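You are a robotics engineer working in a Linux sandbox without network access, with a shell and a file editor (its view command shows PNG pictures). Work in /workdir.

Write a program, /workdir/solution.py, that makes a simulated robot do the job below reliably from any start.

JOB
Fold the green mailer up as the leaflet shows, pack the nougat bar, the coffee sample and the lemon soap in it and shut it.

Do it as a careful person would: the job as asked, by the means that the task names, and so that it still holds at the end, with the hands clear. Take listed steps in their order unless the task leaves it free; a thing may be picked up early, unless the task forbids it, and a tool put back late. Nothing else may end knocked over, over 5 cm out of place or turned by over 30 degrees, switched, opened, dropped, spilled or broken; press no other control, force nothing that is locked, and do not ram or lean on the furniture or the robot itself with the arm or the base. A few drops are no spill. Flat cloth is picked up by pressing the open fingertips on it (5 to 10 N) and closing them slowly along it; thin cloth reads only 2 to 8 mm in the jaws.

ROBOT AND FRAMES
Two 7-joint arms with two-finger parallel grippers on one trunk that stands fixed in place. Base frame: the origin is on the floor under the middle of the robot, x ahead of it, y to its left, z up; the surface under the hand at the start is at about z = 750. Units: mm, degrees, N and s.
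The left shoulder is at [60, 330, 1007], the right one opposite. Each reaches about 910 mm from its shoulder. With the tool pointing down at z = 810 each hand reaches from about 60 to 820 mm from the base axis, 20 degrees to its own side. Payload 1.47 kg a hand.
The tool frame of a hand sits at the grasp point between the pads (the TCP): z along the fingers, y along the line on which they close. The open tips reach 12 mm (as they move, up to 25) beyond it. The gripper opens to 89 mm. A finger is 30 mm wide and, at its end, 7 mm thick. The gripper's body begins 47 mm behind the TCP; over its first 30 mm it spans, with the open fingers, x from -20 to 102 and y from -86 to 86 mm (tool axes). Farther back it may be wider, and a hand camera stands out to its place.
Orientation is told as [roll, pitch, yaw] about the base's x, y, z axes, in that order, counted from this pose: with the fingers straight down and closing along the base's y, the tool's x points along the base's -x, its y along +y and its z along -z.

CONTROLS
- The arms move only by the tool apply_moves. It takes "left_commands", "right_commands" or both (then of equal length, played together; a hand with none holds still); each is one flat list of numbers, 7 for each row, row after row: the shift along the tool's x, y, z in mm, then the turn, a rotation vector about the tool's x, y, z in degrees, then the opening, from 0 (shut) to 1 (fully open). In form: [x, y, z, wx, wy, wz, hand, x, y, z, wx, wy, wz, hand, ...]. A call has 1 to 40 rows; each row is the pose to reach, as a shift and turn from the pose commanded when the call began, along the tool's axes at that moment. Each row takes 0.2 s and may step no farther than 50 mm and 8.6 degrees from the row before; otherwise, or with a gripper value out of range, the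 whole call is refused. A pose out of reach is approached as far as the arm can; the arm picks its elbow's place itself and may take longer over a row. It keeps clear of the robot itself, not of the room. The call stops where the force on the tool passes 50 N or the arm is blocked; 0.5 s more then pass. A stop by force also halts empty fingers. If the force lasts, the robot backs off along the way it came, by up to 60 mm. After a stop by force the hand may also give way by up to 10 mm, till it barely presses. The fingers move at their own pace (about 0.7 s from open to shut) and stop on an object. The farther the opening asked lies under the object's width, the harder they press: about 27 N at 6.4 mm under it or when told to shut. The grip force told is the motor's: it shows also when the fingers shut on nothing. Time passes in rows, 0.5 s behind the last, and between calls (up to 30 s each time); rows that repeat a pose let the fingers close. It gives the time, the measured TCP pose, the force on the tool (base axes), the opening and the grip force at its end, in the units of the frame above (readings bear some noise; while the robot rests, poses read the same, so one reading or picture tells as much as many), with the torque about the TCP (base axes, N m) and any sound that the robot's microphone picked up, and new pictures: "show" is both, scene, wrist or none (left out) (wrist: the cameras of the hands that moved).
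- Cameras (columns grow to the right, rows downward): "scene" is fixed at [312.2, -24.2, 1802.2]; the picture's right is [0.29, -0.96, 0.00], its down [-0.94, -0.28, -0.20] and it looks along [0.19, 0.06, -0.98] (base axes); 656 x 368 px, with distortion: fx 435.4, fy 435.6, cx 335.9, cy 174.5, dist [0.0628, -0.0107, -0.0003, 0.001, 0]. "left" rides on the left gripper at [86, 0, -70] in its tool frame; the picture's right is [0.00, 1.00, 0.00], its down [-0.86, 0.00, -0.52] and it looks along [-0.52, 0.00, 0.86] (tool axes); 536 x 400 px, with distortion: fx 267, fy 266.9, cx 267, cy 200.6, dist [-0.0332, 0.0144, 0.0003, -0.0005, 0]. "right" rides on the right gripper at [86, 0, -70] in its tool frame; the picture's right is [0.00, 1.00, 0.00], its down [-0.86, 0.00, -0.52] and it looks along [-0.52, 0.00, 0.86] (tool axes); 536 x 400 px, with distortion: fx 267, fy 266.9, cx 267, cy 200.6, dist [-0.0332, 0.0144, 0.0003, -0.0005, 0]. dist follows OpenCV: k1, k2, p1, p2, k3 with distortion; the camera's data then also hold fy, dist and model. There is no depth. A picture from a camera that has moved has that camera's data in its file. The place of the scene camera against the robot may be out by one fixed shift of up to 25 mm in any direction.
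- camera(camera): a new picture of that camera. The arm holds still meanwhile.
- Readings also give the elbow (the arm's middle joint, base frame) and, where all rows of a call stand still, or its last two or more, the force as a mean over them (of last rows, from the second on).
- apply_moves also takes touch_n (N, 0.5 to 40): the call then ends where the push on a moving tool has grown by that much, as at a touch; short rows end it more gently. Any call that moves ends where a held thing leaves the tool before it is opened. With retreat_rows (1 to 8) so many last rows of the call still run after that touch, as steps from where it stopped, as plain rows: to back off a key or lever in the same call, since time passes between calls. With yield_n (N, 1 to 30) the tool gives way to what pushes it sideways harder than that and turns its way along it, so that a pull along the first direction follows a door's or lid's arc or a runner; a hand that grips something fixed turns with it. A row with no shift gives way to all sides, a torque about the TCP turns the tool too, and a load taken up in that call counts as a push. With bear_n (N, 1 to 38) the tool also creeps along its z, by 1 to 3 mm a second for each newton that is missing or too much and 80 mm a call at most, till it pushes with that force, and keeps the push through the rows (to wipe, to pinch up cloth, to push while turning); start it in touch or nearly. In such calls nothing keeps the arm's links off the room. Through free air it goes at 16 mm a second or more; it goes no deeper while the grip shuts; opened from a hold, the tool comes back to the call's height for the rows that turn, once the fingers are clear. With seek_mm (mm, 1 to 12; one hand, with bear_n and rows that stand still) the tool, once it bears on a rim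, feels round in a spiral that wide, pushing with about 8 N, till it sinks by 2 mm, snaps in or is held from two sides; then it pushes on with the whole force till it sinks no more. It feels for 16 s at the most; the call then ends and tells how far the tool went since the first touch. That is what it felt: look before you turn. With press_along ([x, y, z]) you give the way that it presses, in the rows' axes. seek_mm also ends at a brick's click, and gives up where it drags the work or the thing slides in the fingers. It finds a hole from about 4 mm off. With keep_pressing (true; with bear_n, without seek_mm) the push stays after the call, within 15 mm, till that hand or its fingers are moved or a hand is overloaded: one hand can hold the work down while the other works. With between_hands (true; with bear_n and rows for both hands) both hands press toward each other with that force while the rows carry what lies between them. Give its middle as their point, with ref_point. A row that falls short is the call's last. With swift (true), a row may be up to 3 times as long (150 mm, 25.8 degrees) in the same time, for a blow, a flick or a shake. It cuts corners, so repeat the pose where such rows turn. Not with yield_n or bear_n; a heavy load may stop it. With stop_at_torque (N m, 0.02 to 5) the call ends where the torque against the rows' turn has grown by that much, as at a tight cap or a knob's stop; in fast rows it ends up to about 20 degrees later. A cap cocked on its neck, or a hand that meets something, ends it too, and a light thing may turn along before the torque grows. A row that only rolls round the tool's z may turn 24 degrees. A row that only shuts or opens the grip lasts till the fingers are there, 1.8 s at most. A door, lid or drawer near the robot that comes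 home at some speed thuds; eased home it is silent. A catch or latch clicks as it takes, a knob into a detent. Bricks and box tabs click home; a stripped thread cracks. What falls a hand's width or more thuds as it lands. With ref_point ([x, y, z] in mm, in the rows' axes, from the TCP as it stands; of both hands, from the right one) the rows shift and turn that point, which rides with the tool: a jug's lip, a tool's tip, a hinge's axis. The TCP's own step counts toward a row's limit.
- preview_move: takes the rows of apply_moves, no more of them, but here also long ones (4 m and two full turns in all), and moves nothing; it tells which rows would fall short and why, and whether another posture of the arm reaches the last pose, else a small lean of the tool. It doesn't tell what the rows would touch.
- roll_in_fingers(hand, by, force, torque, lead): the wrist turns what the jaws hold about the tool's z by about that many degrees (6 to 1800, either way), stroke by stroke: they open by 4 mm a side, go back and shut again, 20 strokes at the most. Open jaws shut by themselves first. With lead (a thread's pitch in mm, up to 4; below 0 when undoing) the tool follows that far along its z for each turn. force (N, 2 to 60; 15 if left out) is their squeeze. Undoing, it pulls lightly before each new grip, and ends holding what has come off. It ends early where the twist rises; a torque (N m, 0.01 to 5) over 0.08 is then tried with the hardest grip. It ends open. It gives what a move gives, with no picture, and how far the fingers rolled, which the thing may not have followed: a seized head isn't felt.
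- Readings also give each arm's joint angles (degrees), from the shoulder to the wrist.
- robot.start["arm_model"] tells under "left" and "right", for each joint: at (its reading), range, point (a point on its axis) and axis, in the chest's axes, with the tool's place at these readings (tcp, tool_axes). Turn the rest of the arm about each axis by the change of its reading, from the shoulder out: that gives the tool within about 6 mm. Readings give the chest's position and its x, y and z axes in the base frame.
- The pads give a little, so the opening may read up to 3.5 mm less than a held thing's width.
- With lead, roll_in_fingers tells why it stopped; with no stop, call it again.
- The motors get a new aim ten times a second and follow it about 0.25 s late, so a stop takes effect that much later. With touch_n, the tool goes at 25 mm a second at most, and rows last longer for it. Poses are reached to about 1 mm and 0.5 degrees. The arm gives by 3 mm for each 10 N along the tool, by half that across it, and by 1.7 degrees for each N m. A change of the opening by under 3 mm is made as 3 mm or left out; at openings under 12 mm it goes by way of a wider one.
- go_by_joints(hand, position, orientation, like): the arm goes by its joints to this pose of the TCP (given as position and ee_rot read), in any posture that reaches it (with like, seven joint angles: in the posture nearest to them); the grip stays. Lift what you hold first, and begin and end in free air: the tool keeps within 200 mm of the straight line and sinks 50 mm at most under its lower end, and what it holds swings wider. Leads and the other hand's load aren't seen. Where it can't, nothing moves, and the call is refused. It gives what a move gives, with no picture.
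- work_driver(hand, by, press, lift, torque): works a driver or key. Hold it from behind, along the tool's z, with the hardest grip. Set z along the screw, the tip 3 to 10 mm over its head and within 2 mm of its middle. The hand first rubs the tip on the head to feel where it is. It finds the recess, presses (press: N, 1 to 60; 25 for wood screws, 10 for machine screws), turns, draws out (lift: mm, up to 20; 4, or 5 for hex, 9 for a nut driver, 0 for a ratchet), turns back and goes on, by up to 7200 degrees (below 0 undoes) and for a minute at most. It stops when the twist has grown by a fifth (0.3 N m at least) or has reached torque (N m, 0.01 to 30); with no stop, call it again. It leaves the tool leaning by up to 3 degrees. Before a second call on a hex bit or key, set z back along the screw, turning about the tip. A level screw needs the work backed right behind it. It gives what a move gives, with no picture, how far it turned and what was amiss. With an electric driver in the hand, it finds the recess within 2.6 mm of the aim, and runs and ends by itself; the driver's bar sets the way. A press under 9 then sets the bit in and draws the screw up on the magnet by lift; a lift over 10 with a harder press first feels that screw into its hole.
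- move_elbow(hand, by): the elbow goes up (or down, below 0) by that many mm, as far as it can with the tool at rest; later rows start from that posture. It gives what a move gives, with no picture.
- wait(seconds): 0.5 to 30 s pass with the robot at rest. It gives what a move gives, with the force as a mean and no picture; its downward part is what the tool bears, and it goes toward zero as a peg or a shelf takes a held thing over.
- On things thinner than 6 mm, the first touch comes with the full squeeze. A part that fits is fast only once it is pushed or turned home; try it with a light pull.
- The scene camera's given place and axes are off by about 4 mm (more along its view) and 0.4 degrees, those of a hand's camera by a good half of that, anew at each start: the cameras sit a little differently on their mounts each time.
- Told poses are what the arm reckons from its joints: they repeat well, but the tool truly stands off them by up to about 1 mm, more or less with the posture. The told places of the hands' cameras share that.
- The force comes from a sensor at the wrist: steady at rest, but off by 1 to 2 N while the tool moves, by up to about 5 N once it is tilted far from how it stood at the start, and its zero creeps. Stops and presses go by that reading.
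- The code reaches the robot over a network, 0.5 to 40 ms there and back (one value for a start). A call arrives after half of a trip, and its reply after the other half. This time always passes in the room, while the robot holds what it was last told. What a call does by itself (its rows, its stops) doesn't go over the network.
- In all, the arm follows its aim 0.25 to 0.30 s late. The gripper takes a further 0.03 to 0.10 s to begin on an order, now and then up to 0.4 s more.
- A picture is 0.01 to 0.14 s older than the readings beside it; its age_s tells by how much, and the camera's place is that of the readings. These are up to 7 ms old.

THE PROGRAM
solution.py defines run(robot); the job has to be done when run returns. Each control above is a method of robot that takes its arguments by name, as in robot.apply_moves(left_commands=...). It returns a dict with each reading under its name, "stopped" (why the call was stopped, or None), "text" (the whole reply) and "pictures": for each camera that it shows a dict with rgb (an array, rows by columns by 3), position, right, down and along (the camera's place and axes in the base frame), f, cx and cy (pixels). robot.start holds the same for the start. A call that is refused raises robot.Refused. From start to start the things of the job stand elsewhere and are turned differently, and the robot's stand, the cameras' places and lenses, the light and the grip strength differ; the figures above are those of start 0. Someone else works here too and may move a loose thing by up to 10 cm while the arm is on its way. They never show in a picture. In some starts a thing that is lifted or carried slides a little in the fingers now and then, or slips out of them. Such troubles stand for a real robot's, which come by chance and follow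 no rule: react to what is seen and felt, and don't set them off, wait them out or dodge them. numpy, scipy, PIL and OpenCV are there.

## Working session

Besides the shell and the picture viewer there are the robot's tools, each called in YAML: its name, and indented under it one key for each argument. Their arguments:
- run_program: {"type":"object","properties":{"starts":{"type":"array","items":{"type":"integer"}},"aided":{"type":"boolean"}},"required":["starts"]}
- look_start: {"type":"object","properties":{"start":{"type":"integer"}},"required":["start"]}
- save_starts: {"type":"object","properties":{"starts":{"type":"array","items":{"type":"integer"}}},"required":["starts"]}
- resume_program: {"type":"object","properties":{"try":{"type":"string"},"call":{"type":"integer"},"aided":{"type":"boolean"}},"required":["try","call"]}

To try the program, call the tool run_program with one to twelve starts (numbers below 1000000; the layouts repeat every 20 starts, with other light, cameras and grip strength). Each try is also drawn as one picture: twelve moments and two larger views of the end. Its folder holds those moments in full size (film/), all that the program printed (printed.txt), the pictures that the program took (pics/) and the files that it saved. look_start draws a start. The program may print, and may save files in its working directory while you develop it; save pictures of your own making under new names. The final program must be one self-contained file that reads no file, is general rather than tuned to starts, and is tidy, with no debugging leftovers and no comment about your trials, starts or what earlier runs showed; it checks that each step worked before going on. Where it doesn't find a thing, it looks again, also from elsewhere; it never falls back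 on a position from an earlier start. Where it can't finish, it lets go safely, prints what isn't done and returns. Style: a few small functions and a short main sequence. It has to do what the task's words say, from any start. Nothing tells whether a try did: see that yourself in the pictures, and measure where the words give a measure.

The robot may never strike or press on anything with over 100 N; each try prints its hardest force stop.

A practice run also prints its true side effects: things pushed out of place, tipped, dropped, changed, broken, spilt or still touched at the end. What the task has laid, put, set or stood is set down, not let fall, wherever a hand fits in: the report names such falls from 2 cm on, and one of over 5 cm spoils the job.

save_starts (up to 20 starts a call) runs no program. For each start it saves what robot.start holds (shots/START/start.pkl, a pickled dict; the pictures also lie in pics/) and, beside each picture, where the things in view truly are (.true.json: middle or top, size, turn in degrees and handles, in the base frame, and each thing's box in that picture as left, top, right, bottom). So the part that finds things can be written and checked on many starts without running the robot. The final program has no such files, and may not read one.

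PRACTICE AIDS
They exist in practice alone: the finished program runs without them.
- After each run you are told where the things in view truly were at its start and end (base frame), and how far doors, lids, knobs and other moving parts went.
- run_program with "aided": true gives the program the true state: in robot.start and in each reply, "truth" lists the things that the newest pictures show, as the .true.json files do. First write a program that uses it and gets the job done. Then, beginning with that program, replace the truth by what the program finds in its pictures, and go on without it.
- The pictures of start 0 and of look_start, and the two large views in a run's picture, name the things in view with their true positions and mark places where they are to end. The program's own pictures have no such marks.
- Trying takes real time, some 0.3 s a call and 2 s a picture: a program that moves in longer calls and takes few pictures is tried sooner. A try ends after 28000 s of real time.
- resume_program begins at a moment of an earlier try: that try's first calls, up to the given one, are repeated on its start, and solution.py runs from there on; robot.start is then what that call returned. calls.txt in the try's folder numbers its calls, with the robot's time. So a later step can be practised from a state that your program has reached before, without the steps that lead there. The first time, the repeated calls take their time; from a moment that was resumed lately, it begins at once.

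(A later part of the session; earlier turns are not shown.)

run_program:
  starts: [30,32,33,34,36,38,21,27,31,37,39]
  aided: true

```text
start 30: the program ran to its end; ended at 904 s after 356 calls; force stops 0; side effects: none; picture: runs/080_start30/film.png
truly, at the start (base frame, mm): green mailer middle [368.0, -86.0, 751.0], turned -95.0 degrees; nougat bar middle [516.0, 357.0, 767.0], turned -24.0 degrees; green mailer inside top [372.0, -86.0, 753.0], turned -95.0 degrees; coffee sample middle [415.0, -406.0, 767.0], turned -64.0 degrees; lemon soap middle [495.0, -360.0, 767.0], turned -55.0 degrees; green mailer left back ear middle [465.0, 22.0, 751.0], turned to 0.0 degrees (shut 90.0, open 0.0); green mailer left wall top middle [382.0, 68.0, 751.0], turned to 0.0 degrees (shut 90.0, open 0.0); green mailer left inner wall middle [385.0, 100.0, 751.0], turned to 0.0 degrees (shut 90.0, open 0.0); green mailer left outer wall middle [379.0, 36.0, 751.0], turned to -0.0 degrees (shut 90.0, open 0.0); green mailer left lid wing middle [552.0, 1.0, 751.0], turned to 0.0 degrees (shut 90.0, open 0.0); green mailer back wall middle [456.0, -94.0, 751.0], turned to -0.0 degrees (shut 90.0, open 0.0); green mailer left front ear middle [292.0, 38.0, 751.0], turned to -0.0 degrees (shut 90.0, open 0.0); green mailer right inner wall middle [350.0, -272.0, 751.0], turned to 0.0 degrees (shut 90.0, open 0.0); green mailer right wall top middle [353.0, -240.0, 751.0], turned to 0.0 degrees (shut 90.0, open 0.0); right sample board middle [454.0, -383.0, 754.0], turned -60.0 degrees; green mailer lid middle [541.0, -102.0, 751.0], turned to -0.0 degrees (shut 90.0, open 0.0)
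truly, at the end (base frame, mm): green mailer right wall top middle [404.0, -93.0, 810.0], turned to 85.5 degrees (shut 90.0, open 0.0); green mailer left wall top middle [404.0, 88.0, 810.0], turned to 84.3 degrees (shut 90.0, open 0.0); right sample board middle [455.0, -383.0, 754.0], turned -60.0 degrees; left sample board middle [517.0, 357.0, 754.0], turned -27.0 degrees; green mailer right outer wall middle [404.0, -96.0, 781.0], turned to 89.5 degrees (shut 90.0, open 0.0); green mailer left outer wall middle [404.0, 91.0, 781.0], turned to 89.5 degrees (shut 90.0, open 0.0); green mailer right lid wing middle [404.0, -81.0, 788.0], turned to 99.0 degrees (shut 90.0, open 0.0); green mailer right inner wall middle [404.0, -89.0, 782.0], turned to 93.8 degrees (shut 90.0, open 0.0); green mailer left lid wing middle [404.0, 76.0, 788.0], turned to 99.4 degrees (shut 90.0, open 0.0); green mailer left inner wall middle [404.0, 84.0, 782.0], turned to 94.9 degrees (shut 90.0, open 0.0); green mailer lid middle [404.0, -2.0, 809.0], turned to 89.7 degrees (shut 90.0, open 0.0); green mailer back wall middle [462.0, -2.0, 781.0], turned to 91.1 degrees (shut 90.0, open 0.0); green mailer tuck flap middle [348.0, -2.0, 782.0], turned to 89.9 degrees (shut 90.0, open 0.0); green mailer front wall middle [345.0, -2.0, 780.0], turned to 89.3 degrees (shut 90.0, open 0.0)
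truly, parts that move: green mailer left back ear turns from 90 (shut) to 0 (open) degrees: 0 at the start, -78.1 to 157.3 on the way, 89.5 at the end; green mailer left wall top turns from 90 (shut) to 0 (open) degrees: 0 at the start, 0 to 89.4 on the way, 84.3 at the end; green mailer left inner wall turns from 90 (shut) to 0 (open) degrees: 0 at the start, 0 to 135.9 on the way, 94.9 at the end; green mailer left outer wall turns from 90 (shut) to 0 (open) degrees: -0 at the start, -0.1 to 90.6 on the way, 89.5 at the end; green mailer left lid wing turns from 90 (shut) to 0 (open) degrees: 0 at the start, -0.7 to 166.3 on the way, 99.4 at the end; green mailer back wall turns from 90 (shut) to 0 (open) degrees: -0 at the start, -0 to 162.9 on the way, 91.1 at the end; green mailer left front ear turns from 90 (shut) to 0 (open) degrees: -0 at the start, -75.4 to 156.2 on the way, 89.5 at the end; green mailer right inner wall turns from 90 (shut) to 0 (open) degrees: 0 at the start, 0 to 122.2 on the way, 93.8 at the end

start 32: the program ran to its end; ended at 971 s after 395 calls; force stops 0; side effects: none; picture: runs/080_start32/film.png
truly, at the start (base frame, mm): green mailer middle [519.0, 157.0, 751.0], turned -70.0 degrees; nougat bar middle [562.0, 483.0, 767.0], turned 119.0 degrees; green mailer inside top [522.0, 159.0, 753.0], turned -70.0 degrees; coffee sample middle [708.0, -209.0, 767.0], turned 78.0 degrees; lemon soap middle [617.0, -196.0, 767.0], turned 87.0 degrees; green mailer left back ear middle [560.0, 296.0, 751.0], turned to 0.0 degrees (shut 90.0, open 0.0); green mailer left lid wing middle [648.0, 315.0, 751.0], turned to 0.0 degrees (shut 90.0, open 0.0); green mailer left outer wall middle [476.0, 272.0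, 751.0], turned to -0.0 degrees (shut 90.0, open 0.0); green mailer left wall top middle [465.0, 303.0, 751.0], turned to 0.0 degrees (shut 90.0, open 0.0); green mailer left inner wall middle [454.0, 333.0, 751.0], turned to 0.0 degrees (shut 90.0, open 0.0); green mailer back wall middle [601.0, 188.0, 751.0], turned to -0.0 degrees (shut 90.0, open 0.0); green mailer lid middle [682.0, 218.0, 751.0], turned to -0.0 degrees (shut 90.0, open 0.0); left sample board middle [562.0, 483.0, 754.0], turned 116.0 degrees; green mailer tuck flap middle [760.0, 247.0, 751.0], turned to -0.0 degrees (shut 90.0, open 0.0); green mailer left front ear middle [397.0, 236.0, 751.0], turned to -0.0 degrees (shut 90.0, open 0.0); green mailer right front ear middle [478.0, 19.0, 751.0], turned to -0.0 degrees (shut 90.0, open 0.0)
truly, at the end (base frame, mm): green mailer middle [433.0, -3.0, 751.0], turned -90.0 degrees; green mailer right wall top middle [433.0, -93.0, 810.0], turned to 87.9 degrees (shut 90.0, open 0.0); green mailer left wall top middle [433.0, 88.0, 810.0], turned to 85.1 degrees (shut 90.0, open 0.0); green mailer right outer wall middle [433.0, -96.0, 781.0], turned to 89.5 degrees (shut 90.0, open 0.0); green mailer right lid wing middle [432.0, -81.0, 788.0], turned to 99.9 degrees (shut 90.0, open 0.0); green mailer left outer wall middle [433.0, 91.0, 781.0], turned to 89.5 degrees (shut 90.0, open 0.0); green mailer right inner wall middle [433.0, -89.0, 781.0], turned to 91.4 degrees (shut 90.0, open 0.0); green mailer left lid wing middle [433.0, 76.0, 788.0], turned to 99.7 degrees (shut 90.0, open 0.0); green mailer left inner wall middle [433.0, 84.0, 782.0], turned to 94.2 degrees (shut 90.0, open 0.0); green mailer lid middle [433.0, -3.0, 809.0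], turned to 89.2 degrees (shut 90.0, open 0.0); right sample board middle [665.0, -203.0, 754.0], turned 82.0 degrees; green mailer back wall middle [491.0, -3.0, 781.0], turned to 91.2 degrees (shut 90.0, open 0.0); green mailer tuck flap middle [377.0, -2.0, 783.0], turned to 90.3 degrees (shut 90.0, open 0.0); left sample board middle [562.0, 483.0, 754.0], turned 116.0 degrees; green mailer front wall middle [374.0, -2.0, 780.0], turned to 89.2 degrees (shut 90.0, open 0.0)
truly, parts that move: green mailer left back ear turns from 90 (shut) to 0 (open) degrees: 0 at the start, -78 to 156.2 on the way, 89.5 at the end; green mailer left lid wing turns from 90 (shut) to 0 (open) degrees: 0 at the start, 0 to 166.8 on the way, 99.7 at the end; green mailer left outer wall turns from 90 (shut) to 0 (open) degrees: -0 at the start, -0 to 90.6 on the way, 89.5 at the end; green mailer left wall top turns from 90 (shut) to 0 (open) degrees: 0 at the start, 0 to 90.3 on the way, 85.1 at the end; green mailer left inner wall turns from 90 (shut) to 0 (open) degrees: 0 at the start, 0 to 136.8 on the way, 94.2 at the end; green mailer back wall turns from 90 (shut) to 0 (open) degrees: -0 at the start, -0 to 162.8 on the way, 91.2 at the end; green mailer lid turns from 90 (shut) to 0 (open) degrees: -0 at the start, -70 to 89.3 on the way, 89.2 at the end; green mailer tuck flap turns from 90 (shut) to 0 (open) degrees: -0 at the start, -2.3 to 116.3 on the way, 90.3 at the end

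start 33: the program ran to its end; ended at 927 s after 359 calls; force stops 1, the hardest at 50 N; side effects: none; picture: runs/080_start33/film.png
truly, at the start (base frame, mm): green mailer middle [397.0, 216.0, 751.0], turned -66.0 degrees; nougat bar middle [567.0, 599.0, 767.0], turned 162.0 degrees; green mailer inside top [400.0, 217.0, 753.0], turned -66.0 degrees; coffee sample middle [479.0, -133.0, 767.0], turned 122.0 degrees; lemon soap middle [405.0, -188.0, 767.0], turned 131.0 degrees; green mailer left back ear middle [429.0, 357.0, 751.0], turned to 0.0 degrees (shut 90.0, open 0.0); green mailer left inner wall middle [321.0, 386.0, 751.0], turned to 0.0 degrees (shut 90.0, open 0.0); green mailer left wall top middle [334.0, 357.0, 751.0], turned to 0.0 degrees (shut 90.0, open 0.0); green mailer left outer wall middle [347.0, 328.0, 751.0], turned to -0.0 degrees (shut 90.0, open 0.0); green mailer left lid wing middle [515.0, 382.0, 751.0], turned to 0.0 degrees (shut 90.0, open 0.0); green mailer right inner wall middle [473.0, 45.0, 751.0], turned to 0.0 degrees (shut 90.0, open 0.0); green mailer right wall top middle [460.0, 74.0, 751.0], turned to 0.0 degrees (shut 90.0, open 0.0); green mailer back wall middle [477.0, 252.0, 751.0], turned to -0.0 degrees (shut 90.0, open 0.0); green mailer right outer wall middle [447.0, 104.0, 751.0], turned to -0.0 degrees (shut 90.0, open 0.0); green mailer left front ear middle [270.0, 286.0, 751.0], turned to -0.0 degrees (shut 90.0, open 0.0); green mailer lid middle [556.0, 287.0, 751.0], turned to -0.0 degrees (shut 90.0, open 0.0)
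truly, at the end (base frame, mm): green mailer middle [401.0, 77.0, 751.0], turned -90.0 degrees; green mailer left wall top middle [401.0, 168.0, 810.0], turned to 87.2 degrees (shut 90.0, open 0.0); green mailer left outer wall middle [401.0, 171.0, 781.0], turned to 89.5 degrees (shut 90.0, open 0.0); green mailer left lid wing middle [400.0, 155.0, 789.0], turned to 100.9 degrees (shut 90.0, open 0.0); right sample board middle [443.0, -160.0, 754.0], turned 126.0 degrees; green mailer lid middle [401.0, 77.0, 810.0], turned to 88.6 degrees (shut 90.0, open 0.0); green mailer back wall middle [460.0, 77.0, 781.0], turned to 91.2 degrees (shut 90.0, open 0.0); green mailer right wall top middle [401.0, -13.0, 810.0], turned to 84.8 degrees (shut 90.0, open 0.0); green mailer tuck flap middle [345.0, 78.0, 784.0], turned to 90.9 degrees (shut 90.0, open 0.0); green mailer front wall middle [342.0, 78.0, 780.0], turned to 89.2 degrees (shut 90.0, open 0.0); green mailer right outer wall middle [401.0, -16.0, 781.0], turned to 89.5 degrees (shut 90.0, open 0.0); green mailer right inner wall middle [401.0, -9.0, 782.0], turned to 94.5 degrees (shut 90.0, open 0.0); green mailer right lid wing middle [400.0, -1.0, 789.0], turned to 100.5 degrees (shut 90.0, open 0.0); mailer leaflet middle [783.0, 200.0, 883.0], turned -90.0 degrees; left sample board middle [568.0, 599.0, 754.0], turned 159.0 degrees
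truly, parts that move: green mailer left back ear turns from 90 (shut) to 0 (open) degrees: 0 at the start, -77.9 to 156.4 on the way, 89.5 at the end; green mailer left inner wall turns from 90 (shut) to 0 (open) degrees: 0 at the start, 0 to 135.6 on the way, 92.1 at the end; green mailer left wall top turns from 90 (shut) to 0 (open) degrees: 0 at the start, 0 to 91.2 on the way, 87.2 at the end; green mailer left outer wall turns from 90 (shut) to 0 (open) degrees: -0 at the start, -0 to 90.6 on the way, 89.5 at the end; green mailer left lid wing turns from 90 (shut) to 0 (open) degrees: 0 at the start, -0.5 to 169 on the way, 100.9 at the end; green mailer right inner wall turns from 90 (shut) to 0 (open) degrees: 0 at the start, 0 to 121.4 on the way, 94.5 at the end; green mailer right wall top turns from 90 (shut) to 0 (open) degrees: 0 at the start, 0 to 89.4 on the way, 84.8 at the end; green mailer back wall turns from 90 (shut) to 0 (open) degrees: -0 at the start, -0 to 162.8 on the way, 91.2 at the end

start 34: the program ran to its end; ended at 944 s after 374 calls; force stops 0; side effects: none; picture: runs/080_start34/film.png
truly, at the start (base frame, mm): green mailer middle [477.0, 40.0, 751.0], turned -70.0 degrees; nougat bar middle [505.0, 400.0, 767.0], turned -87.0 degrees; green mailer inside top [481.0, 42.0, 753.0], turned -70.0 degrees; coffee sample middle [601.0, -349.0, 767.0], turned -64.0 degrees; lemon soap middle [681.0, -304.0, 767.0], turned -55.0 degrees; green mailer right front ear middle [435.0, -98.0, 751.0], turned to -0.0 degrees (shut 90.0, open 0.0); green mailer left wall top middle [425.0, 186.0, 751.0], turned to 0.0 degrees (shut 90.0, open 0.0); green mailer left outer wall middle [436.0, 155.0, 751.0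], turned to -0.0 degrees (shut 90.0, open 0.0); green mailer left inner wall middle [414.0, 216.0, 751.0], turned to 0.0 degrees (shut 90.0, open 0.0); green mailer right inner wall middle [541.0, -135.0, 751.0], turned to 0.0 degrees (shut 90.0, open 0.0); green mailer right wall top middle [530.0, -105.0, 751.0], turned to 0.0 degrees (shut 90.0, open 0.0); green mailer left front ear middle [356.0, 120.0, 751.0], turned to -0.0 degrees (shut 90.0, open 0.0); green mailer left back ear middle [519.0, 179.0, 751.0], turned to 0.0 degrees (shut 90.0, open 0.0); green mailer right outer wall middle [519.0, -75.0, 751.0], turned to -0.0 degrees (shut 90.0, open 0.0); green mailer front wall middle [395.0, 10.0, 751.0], turned to 0.0 degrees (shut 90.0, open 0.0); green mailer back wall middle [560.0, 70.0, 751.0], turned to -0.0 degrees (shut 90.0, open 0.0)
truly, at the end (base frame, mm): green mailer middle [403.0, 1.0, 751.0], turned -90.0 degrees; green mailer left wall top middle [404.0, 91.0, 810.0], turned to 85.8 degrees (shut 90.0, open 0.0); green mailer right wall top middle [402.0, -89.0, 810.0], turned to 84.7 degrees (shut 90.0, open 0.0); green mailer left outer wall middle [404.0, 94.0, 781.0], turned to 89.5 degrees (shut 90.0, open 0.0); green mailer right outer wall middle [402.0, -93.0, 781.0], turned to 89.5 degrees (shut 90.0, open 0.0); green mailer left lid wing middle [403.0, 79.0, 788.0], turned to 99.4 degrees (shut 90.0, open 0.0); green mailer left inner wall middle [404.0, 87.0, 781.0], turned to 93.5 degrees (shut 90.0, open 0.0); green mailer right lid wing middle [402.0, -78.0, 788.0], turned to 99.4 degrees (shut 90.0, open 0.0); green mailer right inner wall middle [402.0, -86.0, 782.0], turned to 94.6 degrees (shut 90.0, open 0.0);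 left sample board middle [505.0, 400.0, 754.0], turned -90.0 degrees; right sample board middle [641.0, -327.0, 754.0], turned -60.0 degrees; green mailer lid middle [404.0, 1.0, 809.0], turned to 89.7 degrees (shut 90.0, open 0.0); green mailer back wall middle [462.0, 0.0, 781.0], turned to 91.1 degrees (shut 90.0, open 0.0); green mailer tuck flap middle [347.0, 1.0, 782.0], turned to 89.9 degrees (shut 90.0, open 0.0); green mailer front wall middle [344.0, 1.0, 780.0], turned to 89.3 degrees (shut 90.0, open 0.0)
truly, parts that move: green mailer right front ear turns from 90 (shut) to 0 (open) degrees: -0 at the start, -73.3 to 157.3 on the way, 89.5 at the end; green mailer left wall top turns from 90 (shut) to 0 (open) degrees: 0 at the start, 0 to 89.4 on the way, 85.8 at the end; green mailer left outer wall turns from 90 (shut) to 0 (open) degrees: -0 at the start, -0 to 90.6 on the way, 89.5 at the end; green mailer left inner wall turns from 90 (shut) to 0 (open) degrees: 0 at the start, 0 to 136.1 on the way, 93.5 at the end; green mailer right inner wall turns from 90 (shut) to 0 (open) degrees: 0 at the start, 0 to 122.7 on the way, 94.6 at the end; green mailer right wall top turns from 90 (shut) to 0 (open) degrees: 0 at the start, 0 to 90.1 on the way, 84.7 at the end; green mailer left front ear turns from 90 (shut) to 0 (open) degrees: -0 at the start, -73.3 to 157.7 on the way, 89.5 at the end; green mailer left back ear turns from 90 (shut) to 0 (open) degrees: 0 at the start, -78.8 to 158.1 on the way, 89.5 at the end

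start 36: the program ran to its end; ended at 914 s after 371 calls; force stops 0; side effects: none; picture: runs/080_start36/film.png
truly, at the start (base frame, mm): green mailer middle [387.0, 22.0, 751.0], turned -85.0 degrees; nougat bar middle [530.0, 375.0, 767.0], turned -58.0 degrees; green mailer inside top [391.0, 22.0, 753.0], turned -85.0 degrees; coffee sample middle [548.0, -289.0, 767.0], turned -152.0 degrees; lemon soap middle [596.0, -367.0, 767.0], turned -143.0 degrees; right sample board middle [571.0, -327.0, 754.0], turned -148.0 degrees; green mailer left back ear middle [464.0, 145.0, 751.0], turned to 0.0 degrees (shut 90.0, open 0.0); green mailer left wall top middle [374.0, 176.0, 751.0], turned to 0.0 degrees (shut 90.0, open 0.0); green mailer left outer wall middle [377.0, 144.0, 751.0], turned to -0.0 degrees (shut 90.0, open 0.0); green mailer left inner wall middle [371.0, 208.0, 751.0], turned to 0.0 degrees (shut 90.0, open 0.0); green mailer right inner wall middle [403.0, -164.0, 751.0], turned to 0.0 degrees (shut 90.0, open 0.0); green mailer right lid wing middle [571.0, -66.0, 751.0], turned to 0.0 degrees (shut 90.0, open 0.0); green mailer right back ear middle [484.0, -86.0, 751.0], turned to 0.0 degrees (shut 90.0, open 0.0); green mailer left lid wing middle [554.0, 140.0, 751.0], turned to 0.0 degrees (shut 90.0, open 0.0); green mailer left front ear middle [291.0, 130.0, 751.0], turned to -0.0 degrees (shut 90.0, open 0.0); green mailer right wall top middle [401.0, -133.0, 751.0], turned to 0.0 degrees (shut 90.0, open 0.0)
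truly, at the end (base frame, mm): green mailer left wall top middle [399.0, 92.0, 810.0], turned to 86.0 degrees (shut 90.0, open 0.0); green mailer right wall top middle [400.0, -89.0, 810.0], turned to 85.1 degrees (shut 90.0, open 0.0); green mailer left outer wall middle [399.0, 95.0, 781.0], turned to 89.5 degrees (shut 90.0, open 0.0); green mailer right outer wall middle [400.0, -92.0, 781.0], turned to 89.5 degrees (shut 90.0, open 0.0); left sample board middle [531.0, 375.0, 754.0], turned -61.0 degrees; green mailer left lid wing middle [399.0, 80.0, 788.0], turned to 99.5 degrees (shut 90.0, open 0.0); green mailer left inner wall middle [399.0, 88.0, 781.0], turned to 93.2 degrees (shut 90.0, open 0.0); green mailer right lid wing middle [399.0, -77.0, 788.0], turned to 99.6 degrees (shut 90.0, open 0.0); right sample board middle [572.0, -327.0, 754.0], turned -149.0 degrees; green mailer right inner wall middle [400.0, -85.0, 782.0], turned to 94.1 degrees (shut 90.0, open 0.0); green mailer lid middle [400.0, 1.0, 809.0], turned to 89.2 degrees (shut 90.0, open 0.0); green mailer back wall middle [458.0, 2.0, 781.0], turned to 91.3 degrees (shut 90.0, open 0.0); green mailer tuck flap middle [343.0, 1.0, 783.0], turned to 90.4 degrees (shut 90.0, open 0.0); green mailer front wall middle [340.0, 1.0, 780.0], turned to 89.1 degrees (shut 90.0, open 0.0); mailer leaflet middle [768.0, 65.0, 883.0], turned -87.0 degrees
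truly, parts that move: green mailer left back ear turns from 90 (shut) to 0 (open) degrees: 0 at the start, -77.8 to 157.2 on the way, 89.5 at the end; green mailer left wall top turns from 90 (shut) to 0 (open) degrees: 0 at the start, 0 to 89.9 on the way, 86 at the end; green mailer left outer wall turns from 90 (shut) to 0 (open) degrees: -0 at the start, -0 to 90.6 on the way, 89.5 at the end; green mailer left inner wall turns from 90 (shut) to 0 (open) degrees: 0 at the start, 0 to 136.3 on the way, 93.2 at the end; green mailer right inner wall turns from 90 (shut) to 0 (open) degrees: 0 at the start, 0 to 122.7 on the way, 94.1 at the end; green mailer right lid wing turns from 90 (shut) to 0 (open) degrees: 0 at the start, 0 to 166.5 on the way, 99.6 at the end; green mailer right back ear turns from 90 (shut) to 0 (open) degrees: 0 at the start, -77.8 to 156.9 on the way, 89.5 at the end; green mailer left lid wing turns from 90 (shut) to 0 (open) degrees: 0 at the start, -0.6 to 166.4 on the way, 99.5 at the end

start 38: the program ran to its end; ended at 893 s after 347 calls; force stops 0; side effects: none; picture: runs/080_start38/film.png
truly, at the start (base frame, mm): green mailer middle [385.0, 72.0, 751.0], turned -83.0 degrees; nougat bar middle [564.0, 410.0, 767.0], turned 18.0 degrees; green mailer inside top [388.0, 72.0, 753.0], turned -83.0 degrees; coffee sample middle [507.0, -224.0, 767.0], turned -103.0 degrees; lemon soap middle [598.0, -238.0, 767.0], turned -94.0 degrees; green mailer right inner wall middle [407.0, -114.0, 751.0], turned to 0.0 degrees (shut 90.0, open 0.0); green mailer right wall top middle [403.0, -82.0, 751.0], turned to 0.0 degrees (shut 90.0, open 0.0); green mailer right outer wall middle [399.0, -50.0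, 751.0], turned to -0.0 degrees (shut 90.0, open 0.0); green mailer right back ear middle [484.0, -33.0, 751.0], turned to 0.0 degrees (shut 90.0, open 0.0); right sample board middle [551.0, -231.0, 754.0], turned -99.0 degrees; green mailer right front ear middle [312.0, -54.0, 751.0], turned to -0.0 degrees (shut 90.0, open 0.0); green mailer left back ear middle [457.0, 197.0, 751.0], turned to 0.0 degrees (shut 90.0, open 0.0); green mailer left inner wall middle [362.0, 257.0, 751.0], turned to 0.0 degrees (shut 90.0, open 0.0); green mailer left wall top middle [366.0, 225.0, 751.0], turned to 0.0 degrees (shut 90.0, open 0.0); green mailer left outer wall middle [370.0, 193.0, 751.0], turned to -0.0 degrees (shut 90.0, open 0.0); green mailer left lid wing middle [547.0, 195.0, 751.0], turned to 0.0 degrees (shut 90.0, open 0.0)
truly, at the end (base frame, mm): green mailer middle [401.0, 1.0, 751.0], turned -91.0 degrees; green mailer left wall top middle [402.0, 92.0, 810.0], turned to 86.2 degrees (shut 90.0, open 0.0); green mailer right wall top middle [400.0, -89.0, 810.0], turned to 85.6 degrees (shut 90.0, open 0.0); right sample board middle [551.0, -231.0, 754.0], turned -99.0 degrees; green mailer left outer wall middle [402.0, 95.0, 781.0], turned to 89.5 degrees (shut 90.0, open 0.0); green mailer right outer wall middle [400.0, -92.0, 781.0], turned to 89.5 degrees (shut 90.0, open 0.0); green mailer left lid wing middle [401.0, 79.0, 788.0], turned to 102.3 degrees (shut 90.0, open 0.0); green mailer left inner wall middle [402.0, 88.0, 781.0], turned to 93.1 degrees (shut 90.0, open 0.0); green mailer right lid wing middle [399.0, -77.0, 788.0], turned to 98.9 degrees (shut 90.0, open 0.0); green mailer right inner wall middle [400.0, -85.0, 782.0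], turned to 93.7 degrees (shut 90.0, open 0.0); left sample board middle [565.0, 410.0, 754.0], turned 15.0 degrees; green mailer lid middle [401.0, 1.0, 809.0], turned to 89.4 degrees (shut 90.0, open 0.0); green mailer back wall middle [459.0, 1.0, 781.0], turned to 91.1 degrees (shut 90.0, open 0.0); green mailer tuck flap middle [344.0, 2.0, 783.0], turned to 90.2 degrees (shut 90.0, open 0.0); green mailer front wall middle [341.0, 2.0, 780.0], turned to 89.3 degrees (shut 90.0, open 0.0); mailer leaflet middle [775.0, 123.0, 883.0], turned -88.0 degrees
truly, parts that move: green mailer right inner wall turns from 90 (shut) to 0 (open) degrees: 0 at the start, 0 to 123.7 on the way, 93.7 at the end; green mailer right wall top turns from 90 (shut) to 0 (open) degrees: 0 at the start, 0 to 90.7 on the way, 85.6 at the end; green mailer right outer wall turns from 90 (shut) to 0 (open) degrees: -0 at the start, -0.1 to 90.5 on the way, 89.5 at the end; green mailer right back ear turns from 90 (shut) to 0 (open) degrees: 0 at the start, -78.8 to 154.8 on the way, 89.5 at the end; green mailer right front ear turns from 90 (shut) to 0 (open) degrees: -0 at the start, -77.4 to 159.1 on the way, 89.5 at the end; green mailer left back ear turns from 90 (shut) to 0 (open) degrees: 0 at the start, -78.8 to 157.2 on the way, 89.5 at the end; green mailer left inner wall turns from 90 (shut) to 0 (open) degrees: 0 at the start, 0 to 132.6 on the way, 93.1 at the end; green mailer left wall top turns from 90 (shut) to 0 (open) degrees: 0 at the start, 0 to 89.8 on the way, 86.2 at the end

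start 21: the program ran to its end; ended at 1003 s after 397 calls; force stops 3, the hardest at 53 N; side effects: none; picture: runs/080_start21/film.png
truly, at the start (base frame, mm): green mailer middle [401.0, 0.0, 751.0], turned -90.0 degrees; nougat bar middle [548.0, 311.0, 767.0], turned -42.0 degrees; green mailer inside top [405.0, 0.0, 753.0], turned -90.0 degrees; coffee sample middle [522.0, -328.0, 767.0], turned -6.0 degrees; lemon soap middle [524.0, -236.0, 767.0], turned 3.0 degrees; green mailer right inner wall middle [401.0, -186.0, 751.0], turned to 0.0 degrees (shut 90.0, open 0.0); green mailer right wall top middle [401.0, -154.0, 751.0], turned to 0.0 degrees (shut 90.0, open 0.0); green mailer right outer wall middle [401.0, -122.0, 751.0], turned to -0.0 degrees (shut 90.0, open 0.0); right sample board middle [523.0, -283.0, 754.0], turned -2.0 degrees; green mailer right back ear middle [488.0, -116.0, 751.0], turned to 0.0 degrees (shut 90.0, open 0.0); green mailer left outer wall middle [401.0, 123.0, 751.0], turned to -0.0 degrees (shut 90.0, open 0.0); green mailer right front ear middle [314.0, -116.0, 751.0], turned to -0.0 degrees (shut 90.0, open 0.0); green mailer left wall top middle [402.0, 155.0, 751.0], turned to 0.0 degrees (shut 90.0, open 0.0); green mailer left front ear middle [315.0, 117.0, 751.0], turned to -0.0 degrees (shut 90.0, open 0.0); green mailer left inner wall middle [402.0, 187.0, 751.0], turned to 0.0 degrees (shut 90.0, open 0.0); green mailer left back ear middle [488.0, 116.0, 751.0], turned to 0.0 degrees (shut 90.0, open 0.0)
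truly, at the end (base frame, mm): green mailer middle [334.0, -11.0, 751.0], turned -91.0 degrees; right sample board middle [524.0, -283.0, 754.0], turned -2.0 degrees; green mailer right wall top middle [333.0, -101.0, 810.0], turned to 86.9 degrees (shut 90.0, open 0.0); left sample board middle [548.0, 311.0, 754.0], turned -45.0 degrees; green mailer left wall top middle [335.0, 79.0, 810.0], turned to 83.7 degrees (shut 90.0, open 0.0); green mailer right outer wall middle [333.0, -104.0, 781.0], turned to 89.5 degrees (shut 90.0, open 0.0); green mailer right lid wing middle [333.0, -89.0, 788.0], turned to 101.4 degrees (shut 90.0, open 0.0); green mailer right inner wall middle [333.0, -97.0, 781.0], turned to 92.4 degrees (shut 90.0, open 0.0); green mailer left outer wall middle [335.0, 83.0, 781.0], turned to 89.5 degrees (shut 90.0, open 0.0); green mailer left inner wall middle [335.0, 76.0, 782.0], turned to 95.6 degrees (shut 90.0, open 0.0); green mailer left lid wing middle [334.0, 67.0, 788.0], turned to 100.1 degrees (shut 90.0, open 0.0); green mailer lid middle [335.0, -11.0, 809.0], turned to 89.1 degrees (shut 90.0, open 0.0); green mailer back wall middle [393.0, -12.0, 781.0], turned to 91.1 degrees (shut 90.0, open 0.0); green mailer tuck flap middle [278.0, -10.0, 783.0], turned to 90.5 degrees (shut 90.0, open 0.0); green mailer front wall middle [275.0, -10.0, 780.0], turned to 89.2 degrees (shut 90.0, open 0.0)
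truly, parts that move: green mailer right inner wall turns from 90 (shut) to 0 (open) degrees: 0 at the start, 0 to 122.1 on the way, 92.4 at the end; green mailer right wall top turns from 90 (shut) to 0 (open) degrees: 0 at the start, 0 to 90.1 on the way, 86.9 at the end; green mailer right outer wall turns from 90 (shut) to 0 (open) degrees: -0 at the start, -0 to 90.5 on the way, 89.5 at the end; green mailer right back ear turns from 90 (shut) to 0 (open) degrees: 0 at the start, -78 to 156.1 on the way, 89.5 at the end; green mailer left outer wall turns from 90 (shut) to 0 (open) degrees: -0 at the start, -0 to 90.6 on the way, 89.5 at the end; green mailer right front ear turns from 90 (shut) to 0 (open) degrees: -0 at the start, -73.1 to 158.3 on the way, 89.5 at the end; green mailer left wall top turns from 90 (shut) to 0 (open) degrees: 0 at the start, 0 to 88.2 on the way, 83.7 at the end; green mailer left front ear turns from 90 (shut) to 0 (open) degrees: -0 at the start, -73.1 to 156 on the way, 89.5 at the end

start 27: the program ran to its end; ended at 890 s after 352 calls; force stops 0; side effects: none; picture: runs/080_start27/film.png
truly, at the start (base frame, mm): green mailer middle [430.0, -49.0, 751.0], turned -91.0 degrees; nougat bar middle [425.0, 345.0, 767.0], turned -65.0 degrees; green mailer inside top [434.0, -49.0, 753.0], turned -91.0 degrees; coffee sample middle [410.0, -419.0, 767.0], turned -102.0 degrees; lemon soap middle [501.0, -432.0, 767.0], turned -93.0 degrees; green mailer left outer wall middle [432.0, 74.0, 751.0], turned to -0.0 degrees (shut 90.0, open 0.0); green mailer left back ear middle [519.0, 66.0, 751.0], turned to 0.0 degrees (shut 90.0, open 0.0); green mailer left wall top middle [432.0,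 106.0, 751.0], turned to 0.0 degrees (shut 90.0, open 0.0); green mailer left inner wall middle [433.0, 138.0, 751.0], turned to 0.0 degrees (shut 90.0, open 0.0); green mailer back wall middle [519.0, -50.0, 751.0], turned to -0.0 degrees (shut 90.0, open 0.0); green mailer left front ear middle [345.0, 68.0, 751.0], turned to -0.0 degrees (shut 90.0, open 0.0); right sample board middle [454.0, -425.0, 754.0], turned -98.0 degrees; green mailer left lid wing middle [607.0, 52.0, 751.0], turned to 0.0 degrees (shut 90.0, open 0.0); green mailer front wall middle [343.0, -48.0, 751.0], turned to 0.0 degrees (shut 90.0, open 0.0); green mailer lid middle [605.0, -51.0, 751.0], turned to -0.0 degrees (shut 90.0, open 0.0); green mailer right inner wall middle [428.0, -236.0, 751.0], turned to 0.0 degrees (shut 90.0, open 0.0)
truly, at the end (base frame, mm): green mailer right wall top middle [400.0, -93.0, 810.0], turned to 87.4 degrees (shut 90.0, open 0.0); left sample board middle [425.0, 345.0, 754.0], turned -68.0 degrees; green mailer left wall top middle [400.0, 87.0, 810.0], turned to 86.1 degrees (shut 90.0, open 0.0); green mailer right outer wall middle [400.0, -97.0, 781.0], turned to 89.5 degrees (shut 90.0, open 0.0); green mailer right lid wing middle [399.0, -81.0, 788.0], turned to 100.1 degrees (shut 90.0, open 0.0); green mailer left outer wall middle [400.0, 91.0, 781.0], turned to 89.5 degrees (shut 90.0, open 0.0); green mailer right inner wall middle [400.0, -89.0, 781.0], turned to 91.9 degrees (shut 90.0, open 0.0); green mailer left lid wing middle [400.0, 76.0, 788.0], turned to 99.2 degrees (shut 90.0, open 0.0); green mailer left inner wall middle [400.0, 83.0, 781.0], turned to 93.1 degrees (shut 90.0, open 0.0); right sample board middle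 [454.0, -425.0, 754.0], turned -98.0 degrees; green mailer lid middle [400.0, -3.0, 809.0], turned to 89.3 degrees (shut 90.0, open 0.0); green mailer back wall middle [458.0, -3.0, 781.0], turned to 91.2 degrees (shut 90.0, open 0.0); green mailer tuck flap middle [344.0, -3.0, 783.0], turned to 90.3 degrees (shut 90.0, open 0.0); green mailer front wall middle [341.0, -3.0, 780.0], turned to 89.2 degrees (shut 90.0, open 0.0)
truly, parts that move: green mailer left outer wall turns from 90 (shut) to 0 (open) degrees: -0 at the start, -0 to 90.5 on the way, 89.5 at the end; green mailer left back ear turns from 90 (shut) to 0 (open) degrees: 0 at the start, -76.7 to 157.6 on the way, 89.5 at the end; green mailer left wall top turns from 90 (shut) to 0 (open) degrees: 0 at the start, 0 to 91.2 on the way, 86.1 at the end; green mailer left inner wall turns from 90 (shut) to 0 (open) degrees: 0 at the start, 0 to 123.1 on the way, 93.1 at the end; green mailer back wall turns from 90 (shut) to 0 (open) degrees: -0 at the start, -0 to 162.5 on the way, 91.2 at the end; green mailer left front ear turns from 90 (shut) to 0 (open) degrees: -0 at the start, -75.9 to 159.4 on the way, 89.5 at the end; green mailer left lid wing turns from 90 (shut) to 0 (open) degrees: 0 at the start, -0.7 to 165.9 on the way, 99.2 at the end; green mailer front wall turns from 90 (shut) to 0 (open) degrees: 0 at the start, 0 to 161.9 on the way, 89.2 at the end

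start 31: the program ran to its end; ended at 901 s after 355 calls; force stops 0; side effects: none; picture: runs/080_start31/film.png
truly, at the start (base frame, mm): green mailer middle [530.0, 62.0, 751.0], turned -101.0 degrees; nougat bar middle [632.0, 489.0, 767.0], turned -69.0 degrees; green mailer inside top [534.0, 61.0, 753.0], turned -101.0 degrees; coffee sample middle [618.0, -163.0, 767.0], turned 155.0 degrees; lemon soap middle [584.0, -248.0, 767.0], turned 164.0 degrees; green mailer right inner wall middle [495.0, -122.0, 751.0], turned to 0.0 degrees (shut 90.0, open 0.0); green mailer right wall top middle [501.0, -90.0, 751.0], turned to 0.0 degrees (shut 90.0, open 0.0); green mailer right outer wall middle [507.0, -59.0, 751.0], turned to -0.0 degrees (shut 90.0, open 0.0); green mailer right front ear middle [423.0, -36.0, 751.0], turned to -0.0 degrees (shut 90.0, open 0.0); green mailer right back ear middle [593.0, -69.0, 751.0], turned to 0.0 degrees (shut 90.0, open 0.0); right sample board middle [602.0, -205.0, 754.0], turned 159.0 degrees; green mailer left front ear middle [467.0, 192.0, 751.0], turned to -0.0 degrees (shut 90.0, open 0.0); green mailer front wall middle [444.0, 78.0, 751.0], turned to 0.0 degrees (shut 90.0, open 0.0); green mailer left outer wall middle [553.0, 182.0, 751.0], turned to -0.0 degrees (shut 90.0, open 0.0); green mailer left wall top middle [560.0, 214.0, 751.0], turned to 0.0 degrees (shut 90.0, open 0.0); green mailer left inner wall middle [566.0, 245.0, 751.0], turned to 0.0 degrees (shut 90.0, open 0.0)
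truly, at the end (base frame, mm): green mailer middle [435.0, -1.0, 751.0], turned -90.0 degrees; green mailer right wall top middle [436.0, -91.0, 810.0], turned to 86.8 degrees (shut 90.0, open 0.0); green mailer left wall top middle [434.0, 89.0, 810.0], turned to 86.0 degrees (shut 90.0, open 0.0); green mailer right outer wall middle [436.0, -95.0, 781.0], turned to 89.5 degrees (shut 90.0, open 0.0); green mailer left outer wall middle [434.0, 92.0, 781.0], turned to 89.5 degrees (shut 90.0, open 0.0); green mailer right lid wing middle [435.0, -80.0, 788.0], turned to 99.6 degrees (shut 90.0, open 0.0); green mailer right inner wall middle [435.0, -88.0, 781.0], turned to 92.5 degrees (shut 90.0, open 0.0); green mailer left lid wing middle [434.0, 77.0, 788.0], turned to 100.7 degrees (shut 90.0, open 0.0); right sample board middle [602.0, -205.0, 754.0], turned 159.0 degrees; green mailer lid middle [435.0, -1.0, 809.0], turned to 89.2 degrees (shut 90.0, open 0.0); green mailer tuck flap middle [379.0, -2.0, 783.0], turned to 90.4 degrees (shut 90.0, open 0.0); green mailer back wall middle [493.0, -1.0, 781.0], turned to 91.1 degrees (shut 90.0, open 0.0); green mailer front wall middle [376.0, -2.0, 780.0], turned to 89.2 degrees (shut 90.0, open 0.0); left sample board middle [632.0, 489.0, 754.0], turned -72.0 degrees
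truly, parts that move: green mailer right inner wall turns from 90 (shut) to 0 (open) degrees: 0 at the start, 0 to 122.5 on the way, 92.5 at the end; green mailer right wall top turns from 90 (shut) to 0 (open) degrees: 0 at the start, 0 to 90.7 on the way, 86.8 at the end; green mailer right outer wall turns from 90 (shut) to 0 (open) degrees: -0 at the start, -0 to 90.5 on the way, 89.5 at the end; green mailer right front ear turns from 90 (shut) to 0 (open) degrees: -0 at the start, -75.2 to 160 on the way, 89.5 at the end; green mailer right back ear turns from 90 (shut) to 0 (open) degrees: 0 at the start, -77.7 to 153.3 on the way, 89.5 at the end; green mailer left front ear turns from 90 (shut) to 0 (open) degrees: -0 at the start, -75.2 to 156.2 on the way, 89.5 at the end; green mailer front wall turns from 90 (shut) to 0 (open) degrees: 0 at the start, 0 to 161.6 on the way, 89.2 at the end; green mailer left outer wall turns from 90 (shut) to 0 (open) degrees: -0 at the start, -0 to 90.6 on the way, 89.5 at the end

start 37: the program ran to its end; ended at 886 s after 350 calls; force stops 0; side effects: none; picture: runs/080_start37/film.png
truly, at the start (base frame, mm): green mailer middle [427.0, 79.0, 751.0], turned -109.0 degrees; nougat bar middle [591.0, 457.0, 767.0], turned 106.0 degrees; green mailer inside top [431.0, 77.0, 753.0], turned -109.0 degrees; coffee sample middle [428.0, -224.0, 767.0], turned -98.0 degrees; lemon soap middle [519.0, -231.0, 767.0], turned -89.0 degrees; green mailer left outer wall middle [468.0, 194.0, 751.0], turned to -0.0 degrees (shut 90.0, open 0.0); green mailer left front ear middle [384.0, 217.0, 751.0], turned to -0.0 degrees (shut 90.0, open 0.0); green mailer left wall top middle [479.0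, 225.0, 751.0], turned to 0.0 degrees (shut 90.0, open 0.0); green mailer left inner wall middle [489.0, 255.0, 751.0], turned to 0.0 degrees (shut 90.0, open 0.0); green mailer front wall middle [344.0, 108.0, 751.0], turned to 0.0 degrees (shut 90.0, open 0.0); green mailer left back ear middle [548.0, 159.0, 751.0], turned to 0.0 degrees (shut 90.0, open 0.0); green mailer back wall middle [510.0, 49.0, 751.0], turned to -0.0 degrees (shut 90.0, open 0.0); green mailer right inner wall middle [365.0, -97.0, 751.0], turned to 0.0 degrees (shut 90.0, open 0.0); green mailer right wall top middle [375.0, -67.0, 751.0], turned to 0.0 degrees (shut 90.0, open 0.0); green mailer left lid wing middle [627.0, 117.0, 751.0], turned to 0.0 degrees (shut 90.0, open 0.0); green mailer right front ear middle [307.0, -2.0, 751.0], turned to -0.0 degrees (shut 90.0, open 0.0)
truly, at the end (base frame, mm): right sample board middle [473.0, -227.0, 754.0], turned -94.0 degrees; green mailer right wall top middle [401.0, -92.0, 810.0], turned to 85.5 degrees (shut 90.0, open 0.0); green mailer left wall top middle [403.0, 88.0, 810.0], turned to 85.7 degrees (shut 90.0, open 0.0); green mailer right outer wall middle [401.0, -96.0, 781.0], turned to 89.5 degrees (shut 90.0, open 0.0); green mailer left outer wall middle [403.0, 91.0, 781.0], turned to 89.5 degrees (shut 90.0, open 0.0); green mailer right lid wing middle [401.0, -81.0, 788.0], turned to 99.0 degrees (shut 90.0, open 0.0); green mailer right inner wall middle [401.0, -89.0, 782.0], turned to 93.8 degrees (shut 90.0, open 0.0); green mailer left lid wing middle [402.0, 76.0, 788.0], turned to 99.9 degrees (shut 90.0, open 0.0); green mailer lid middle [403.0, -2.0, 809.0], turned to 89.2 degrees (shut 90.0, open 0.0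); green mailer back wall middle [461.0, -3.0, 781.0], turned to 91.1 degrees (shut 90.0, open 0.0); left sample board middle [591.0, 457.0, 754.0], turned 103.0 degrees; green mailer tuck flap middle [346.0, -2.0, 783.0], turned to 90.4 degrees (shut 90.0, open 0.0); green mailer front wall middle [343.0, -2.0, 780.0], turned to 89.3 degrees (shut 90.0, open 0.0)
truly, parts that move: green mailer left outer wall turns from 90 (shut) to 0 (open) degrees: -0 at the start, -0 to 90.6 on the way, 89.5 at the end; green mailer left front ear turns from 90 (shut) to 0 (open) degrees: -0 at the start, -74.6 to 154.9 on the way, 89.5 at the end; green mailer left wall top turns from 90 (shut) to 0 (open) degrees: 0 at the start, 0 to 90.7 on the way, 85.7 at the end; green mailer left inner wall turns from 90 (shut) to 0 (open) degrees: 0 at the start, 0 to 136 on the way, 93.5 at the end; green mailer front wall turns from 90 (shut) to 0 (open) degrees: 0 at the start, 0 to 161.5 on the way, 89.3 at the end; green mailer left back ear turns from 90 (shut) to 0 (open) degrees: 0 at the start, -78.1 to 155.4 on the way, 89.5 at the end; green mailer back wall turns from 90 (shut) to 0 (open) degrees: -0 at the start, -0 to 162.9 on the way, 91.1 at the end; green mailer right inner wall turns from 90 (shut) to 0 (open) degrees: 0 at the start, 0 to 123.1 on the way, 93.8 at the end

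start 39: the program ran to its end; ended at 835 s after 360 calls; force stops 0; side effects: none; picture: runs/080_start39/film.png
truly, at the start (base frame, mm): green mailer middle [435.0, 9.0, 751.0], turned -84.0 degrees; nougat bar middle [524.0, 352.0, 767.0], turned 99.0 degrees; green mailer inside top [439.0, 10.0, 753.0], turned -84.0 degrees; coffee sample middle [514.0, -423.0, 767.0], turned 5.0 degrees; lemon soap middle [499.0, -332.0, 767.0], turned 14.0 degrees; green mailer left outer wall middle [421.0, 131.0, 751.0], turned to -0.0 degrees (shut 90.0, open 0.0); green mailer left back ear middle [508.0, 134.0, 751.0], turned to 0.0 degrees (shut 90.0, open 0.0); green mailer left wall top middle [418.0, 163.0, 751.0], turned to 0.0 degrees (shut 90.0, open 0.0); right sample board middle [507.0, -379.0, 754.0], turned 9.0 degrees; green mailer right inner wall middle [455.0, -176.0, 751.0], turned to 0.0 degrees (shut 90.0, open 0.0); green mailer back wall middle [522.0, 19.0, 751.0], turned to -0.0 degrees (shut 90.0, open 0.0); green mailer left inner wall middle [414.0, 195.0, 751.0], turned to 0.0 degrees (shut 90.0, open 0.0); green mailer left front ear middle [336.0, 115.0, 751.0], turned to -0.0 degrees (shut 90.0, open 0.0); green mailer right wall top middle [452.0, -144.0, 751.0], turned to 0.0 degrees (shut 90.0, open 0.0); green mailer front wall middle [348.0, 0.0, 751.0], turned to 0.0 degrees (shut 90.0, open 0.0); green mailer left lid wing middle [598.0, 131.0, 751.0], turned to 0.0 degrees (shut 90.0, open 0.0)
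truly, at the end (base frame, mm): green mailer middle [400.0, 1.0, 751.0], turned -90.0 degrees; nougat bar middle [398.0, -1.0, 762.0], turned 90.0 degrees; green mailer inside top [404.0, 1.0, 753.0], turned -90.0 degrees; coffee sample middle [520.0, -393.0, 767.0], turned 5.0 degrees; lemon soap middle [499.0, -331.0, 767.0], turned 14.0 degrees; green mailer left lid wing middle [476.0, 80.0, 870.0], turned to 99.4 degrees (shut 90.0, open 0.0); green mailer right lid wing middle [476.0, -77.0, 870.0], turned to 99.1 degrees (shut 90.0, open 0.0); green mailer right wall top middle [400.0, -89.0, 810.0], turned to 85.8 degrees (shut 90.0, open 0.0); green mailer left wall top middle [400.0, 91.0, 810.0], turned to 84.6 degrees (shut 90.0, open 0.0); green mailer tuck flap middle [515.0, 1.0, 926.0], turned to 59.1 degrees (shut 90.0, open 0.0); left sample board middle [524.0, 352.0, 754.0], turned 96.0 degrees; right sample board middle [507.0, -379.0, 754.0], turned 9.0 degrees; green mailer right outer wall middle [400.0, -93.0, 781.0], turned to 89.5 degrees (shut 90.0, open 0.0); green mailer left outer wall middle [400.0, 94.0, 781.0], turned to 89.5 degrees (shut 90.0, open 0.0); green mailer right inner wall middle [400.0, -85.0, 781.0], turned to 93.5 degrees (shut 90.0, open 0.0); green mailer left inner wall middle [400.0, 87.0, 782.0], turned to 94.7 degrees (shut 90.0, open 0.0)
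truly, parts that move: green mailer left outer wall turns from 90 (shut) to 0 (open) degrees: -0 at the start, -0 to 90.6 on the way, 89.5 at the end; green mailer left back ear turns from 90 (shut) to 0 (open) degrees: 0 at the start, -78.8 to 155.1 on the way, 89.5 at the end; green mailer left wall top turns from 90 (shut) to 0 (open) degrees: 0 at the start, 0 to 88.5 on the way, 84.6 at the end; green mailer right inner wall turns from 90 (shut) to 0 (open) degrees: 0 at the start, 0 to 122.3 on the way, 93.5 at the end; green mailer back wall turns from 90 (shut) to 0 (open) degrees: -0 at the start, -0 to 163.1 on the way, 89.7 at the end; green mailer left inner wall turns from 90 (shut) to 0 (open) degrees: 0 at the start, 0 to 136.3 on the way, 94.7 at the end; green mailer left front ear turns from 90 (shut) to 0 (open) degrees: -0 at the start, -27.8 to 154.5 on the way, 89.5 at the end; green mailer right wall top turns from 90 (shut) to 0 (open) degrees: 0 at the start, 0 to 91.1 on the way, 85.8 at the end
```

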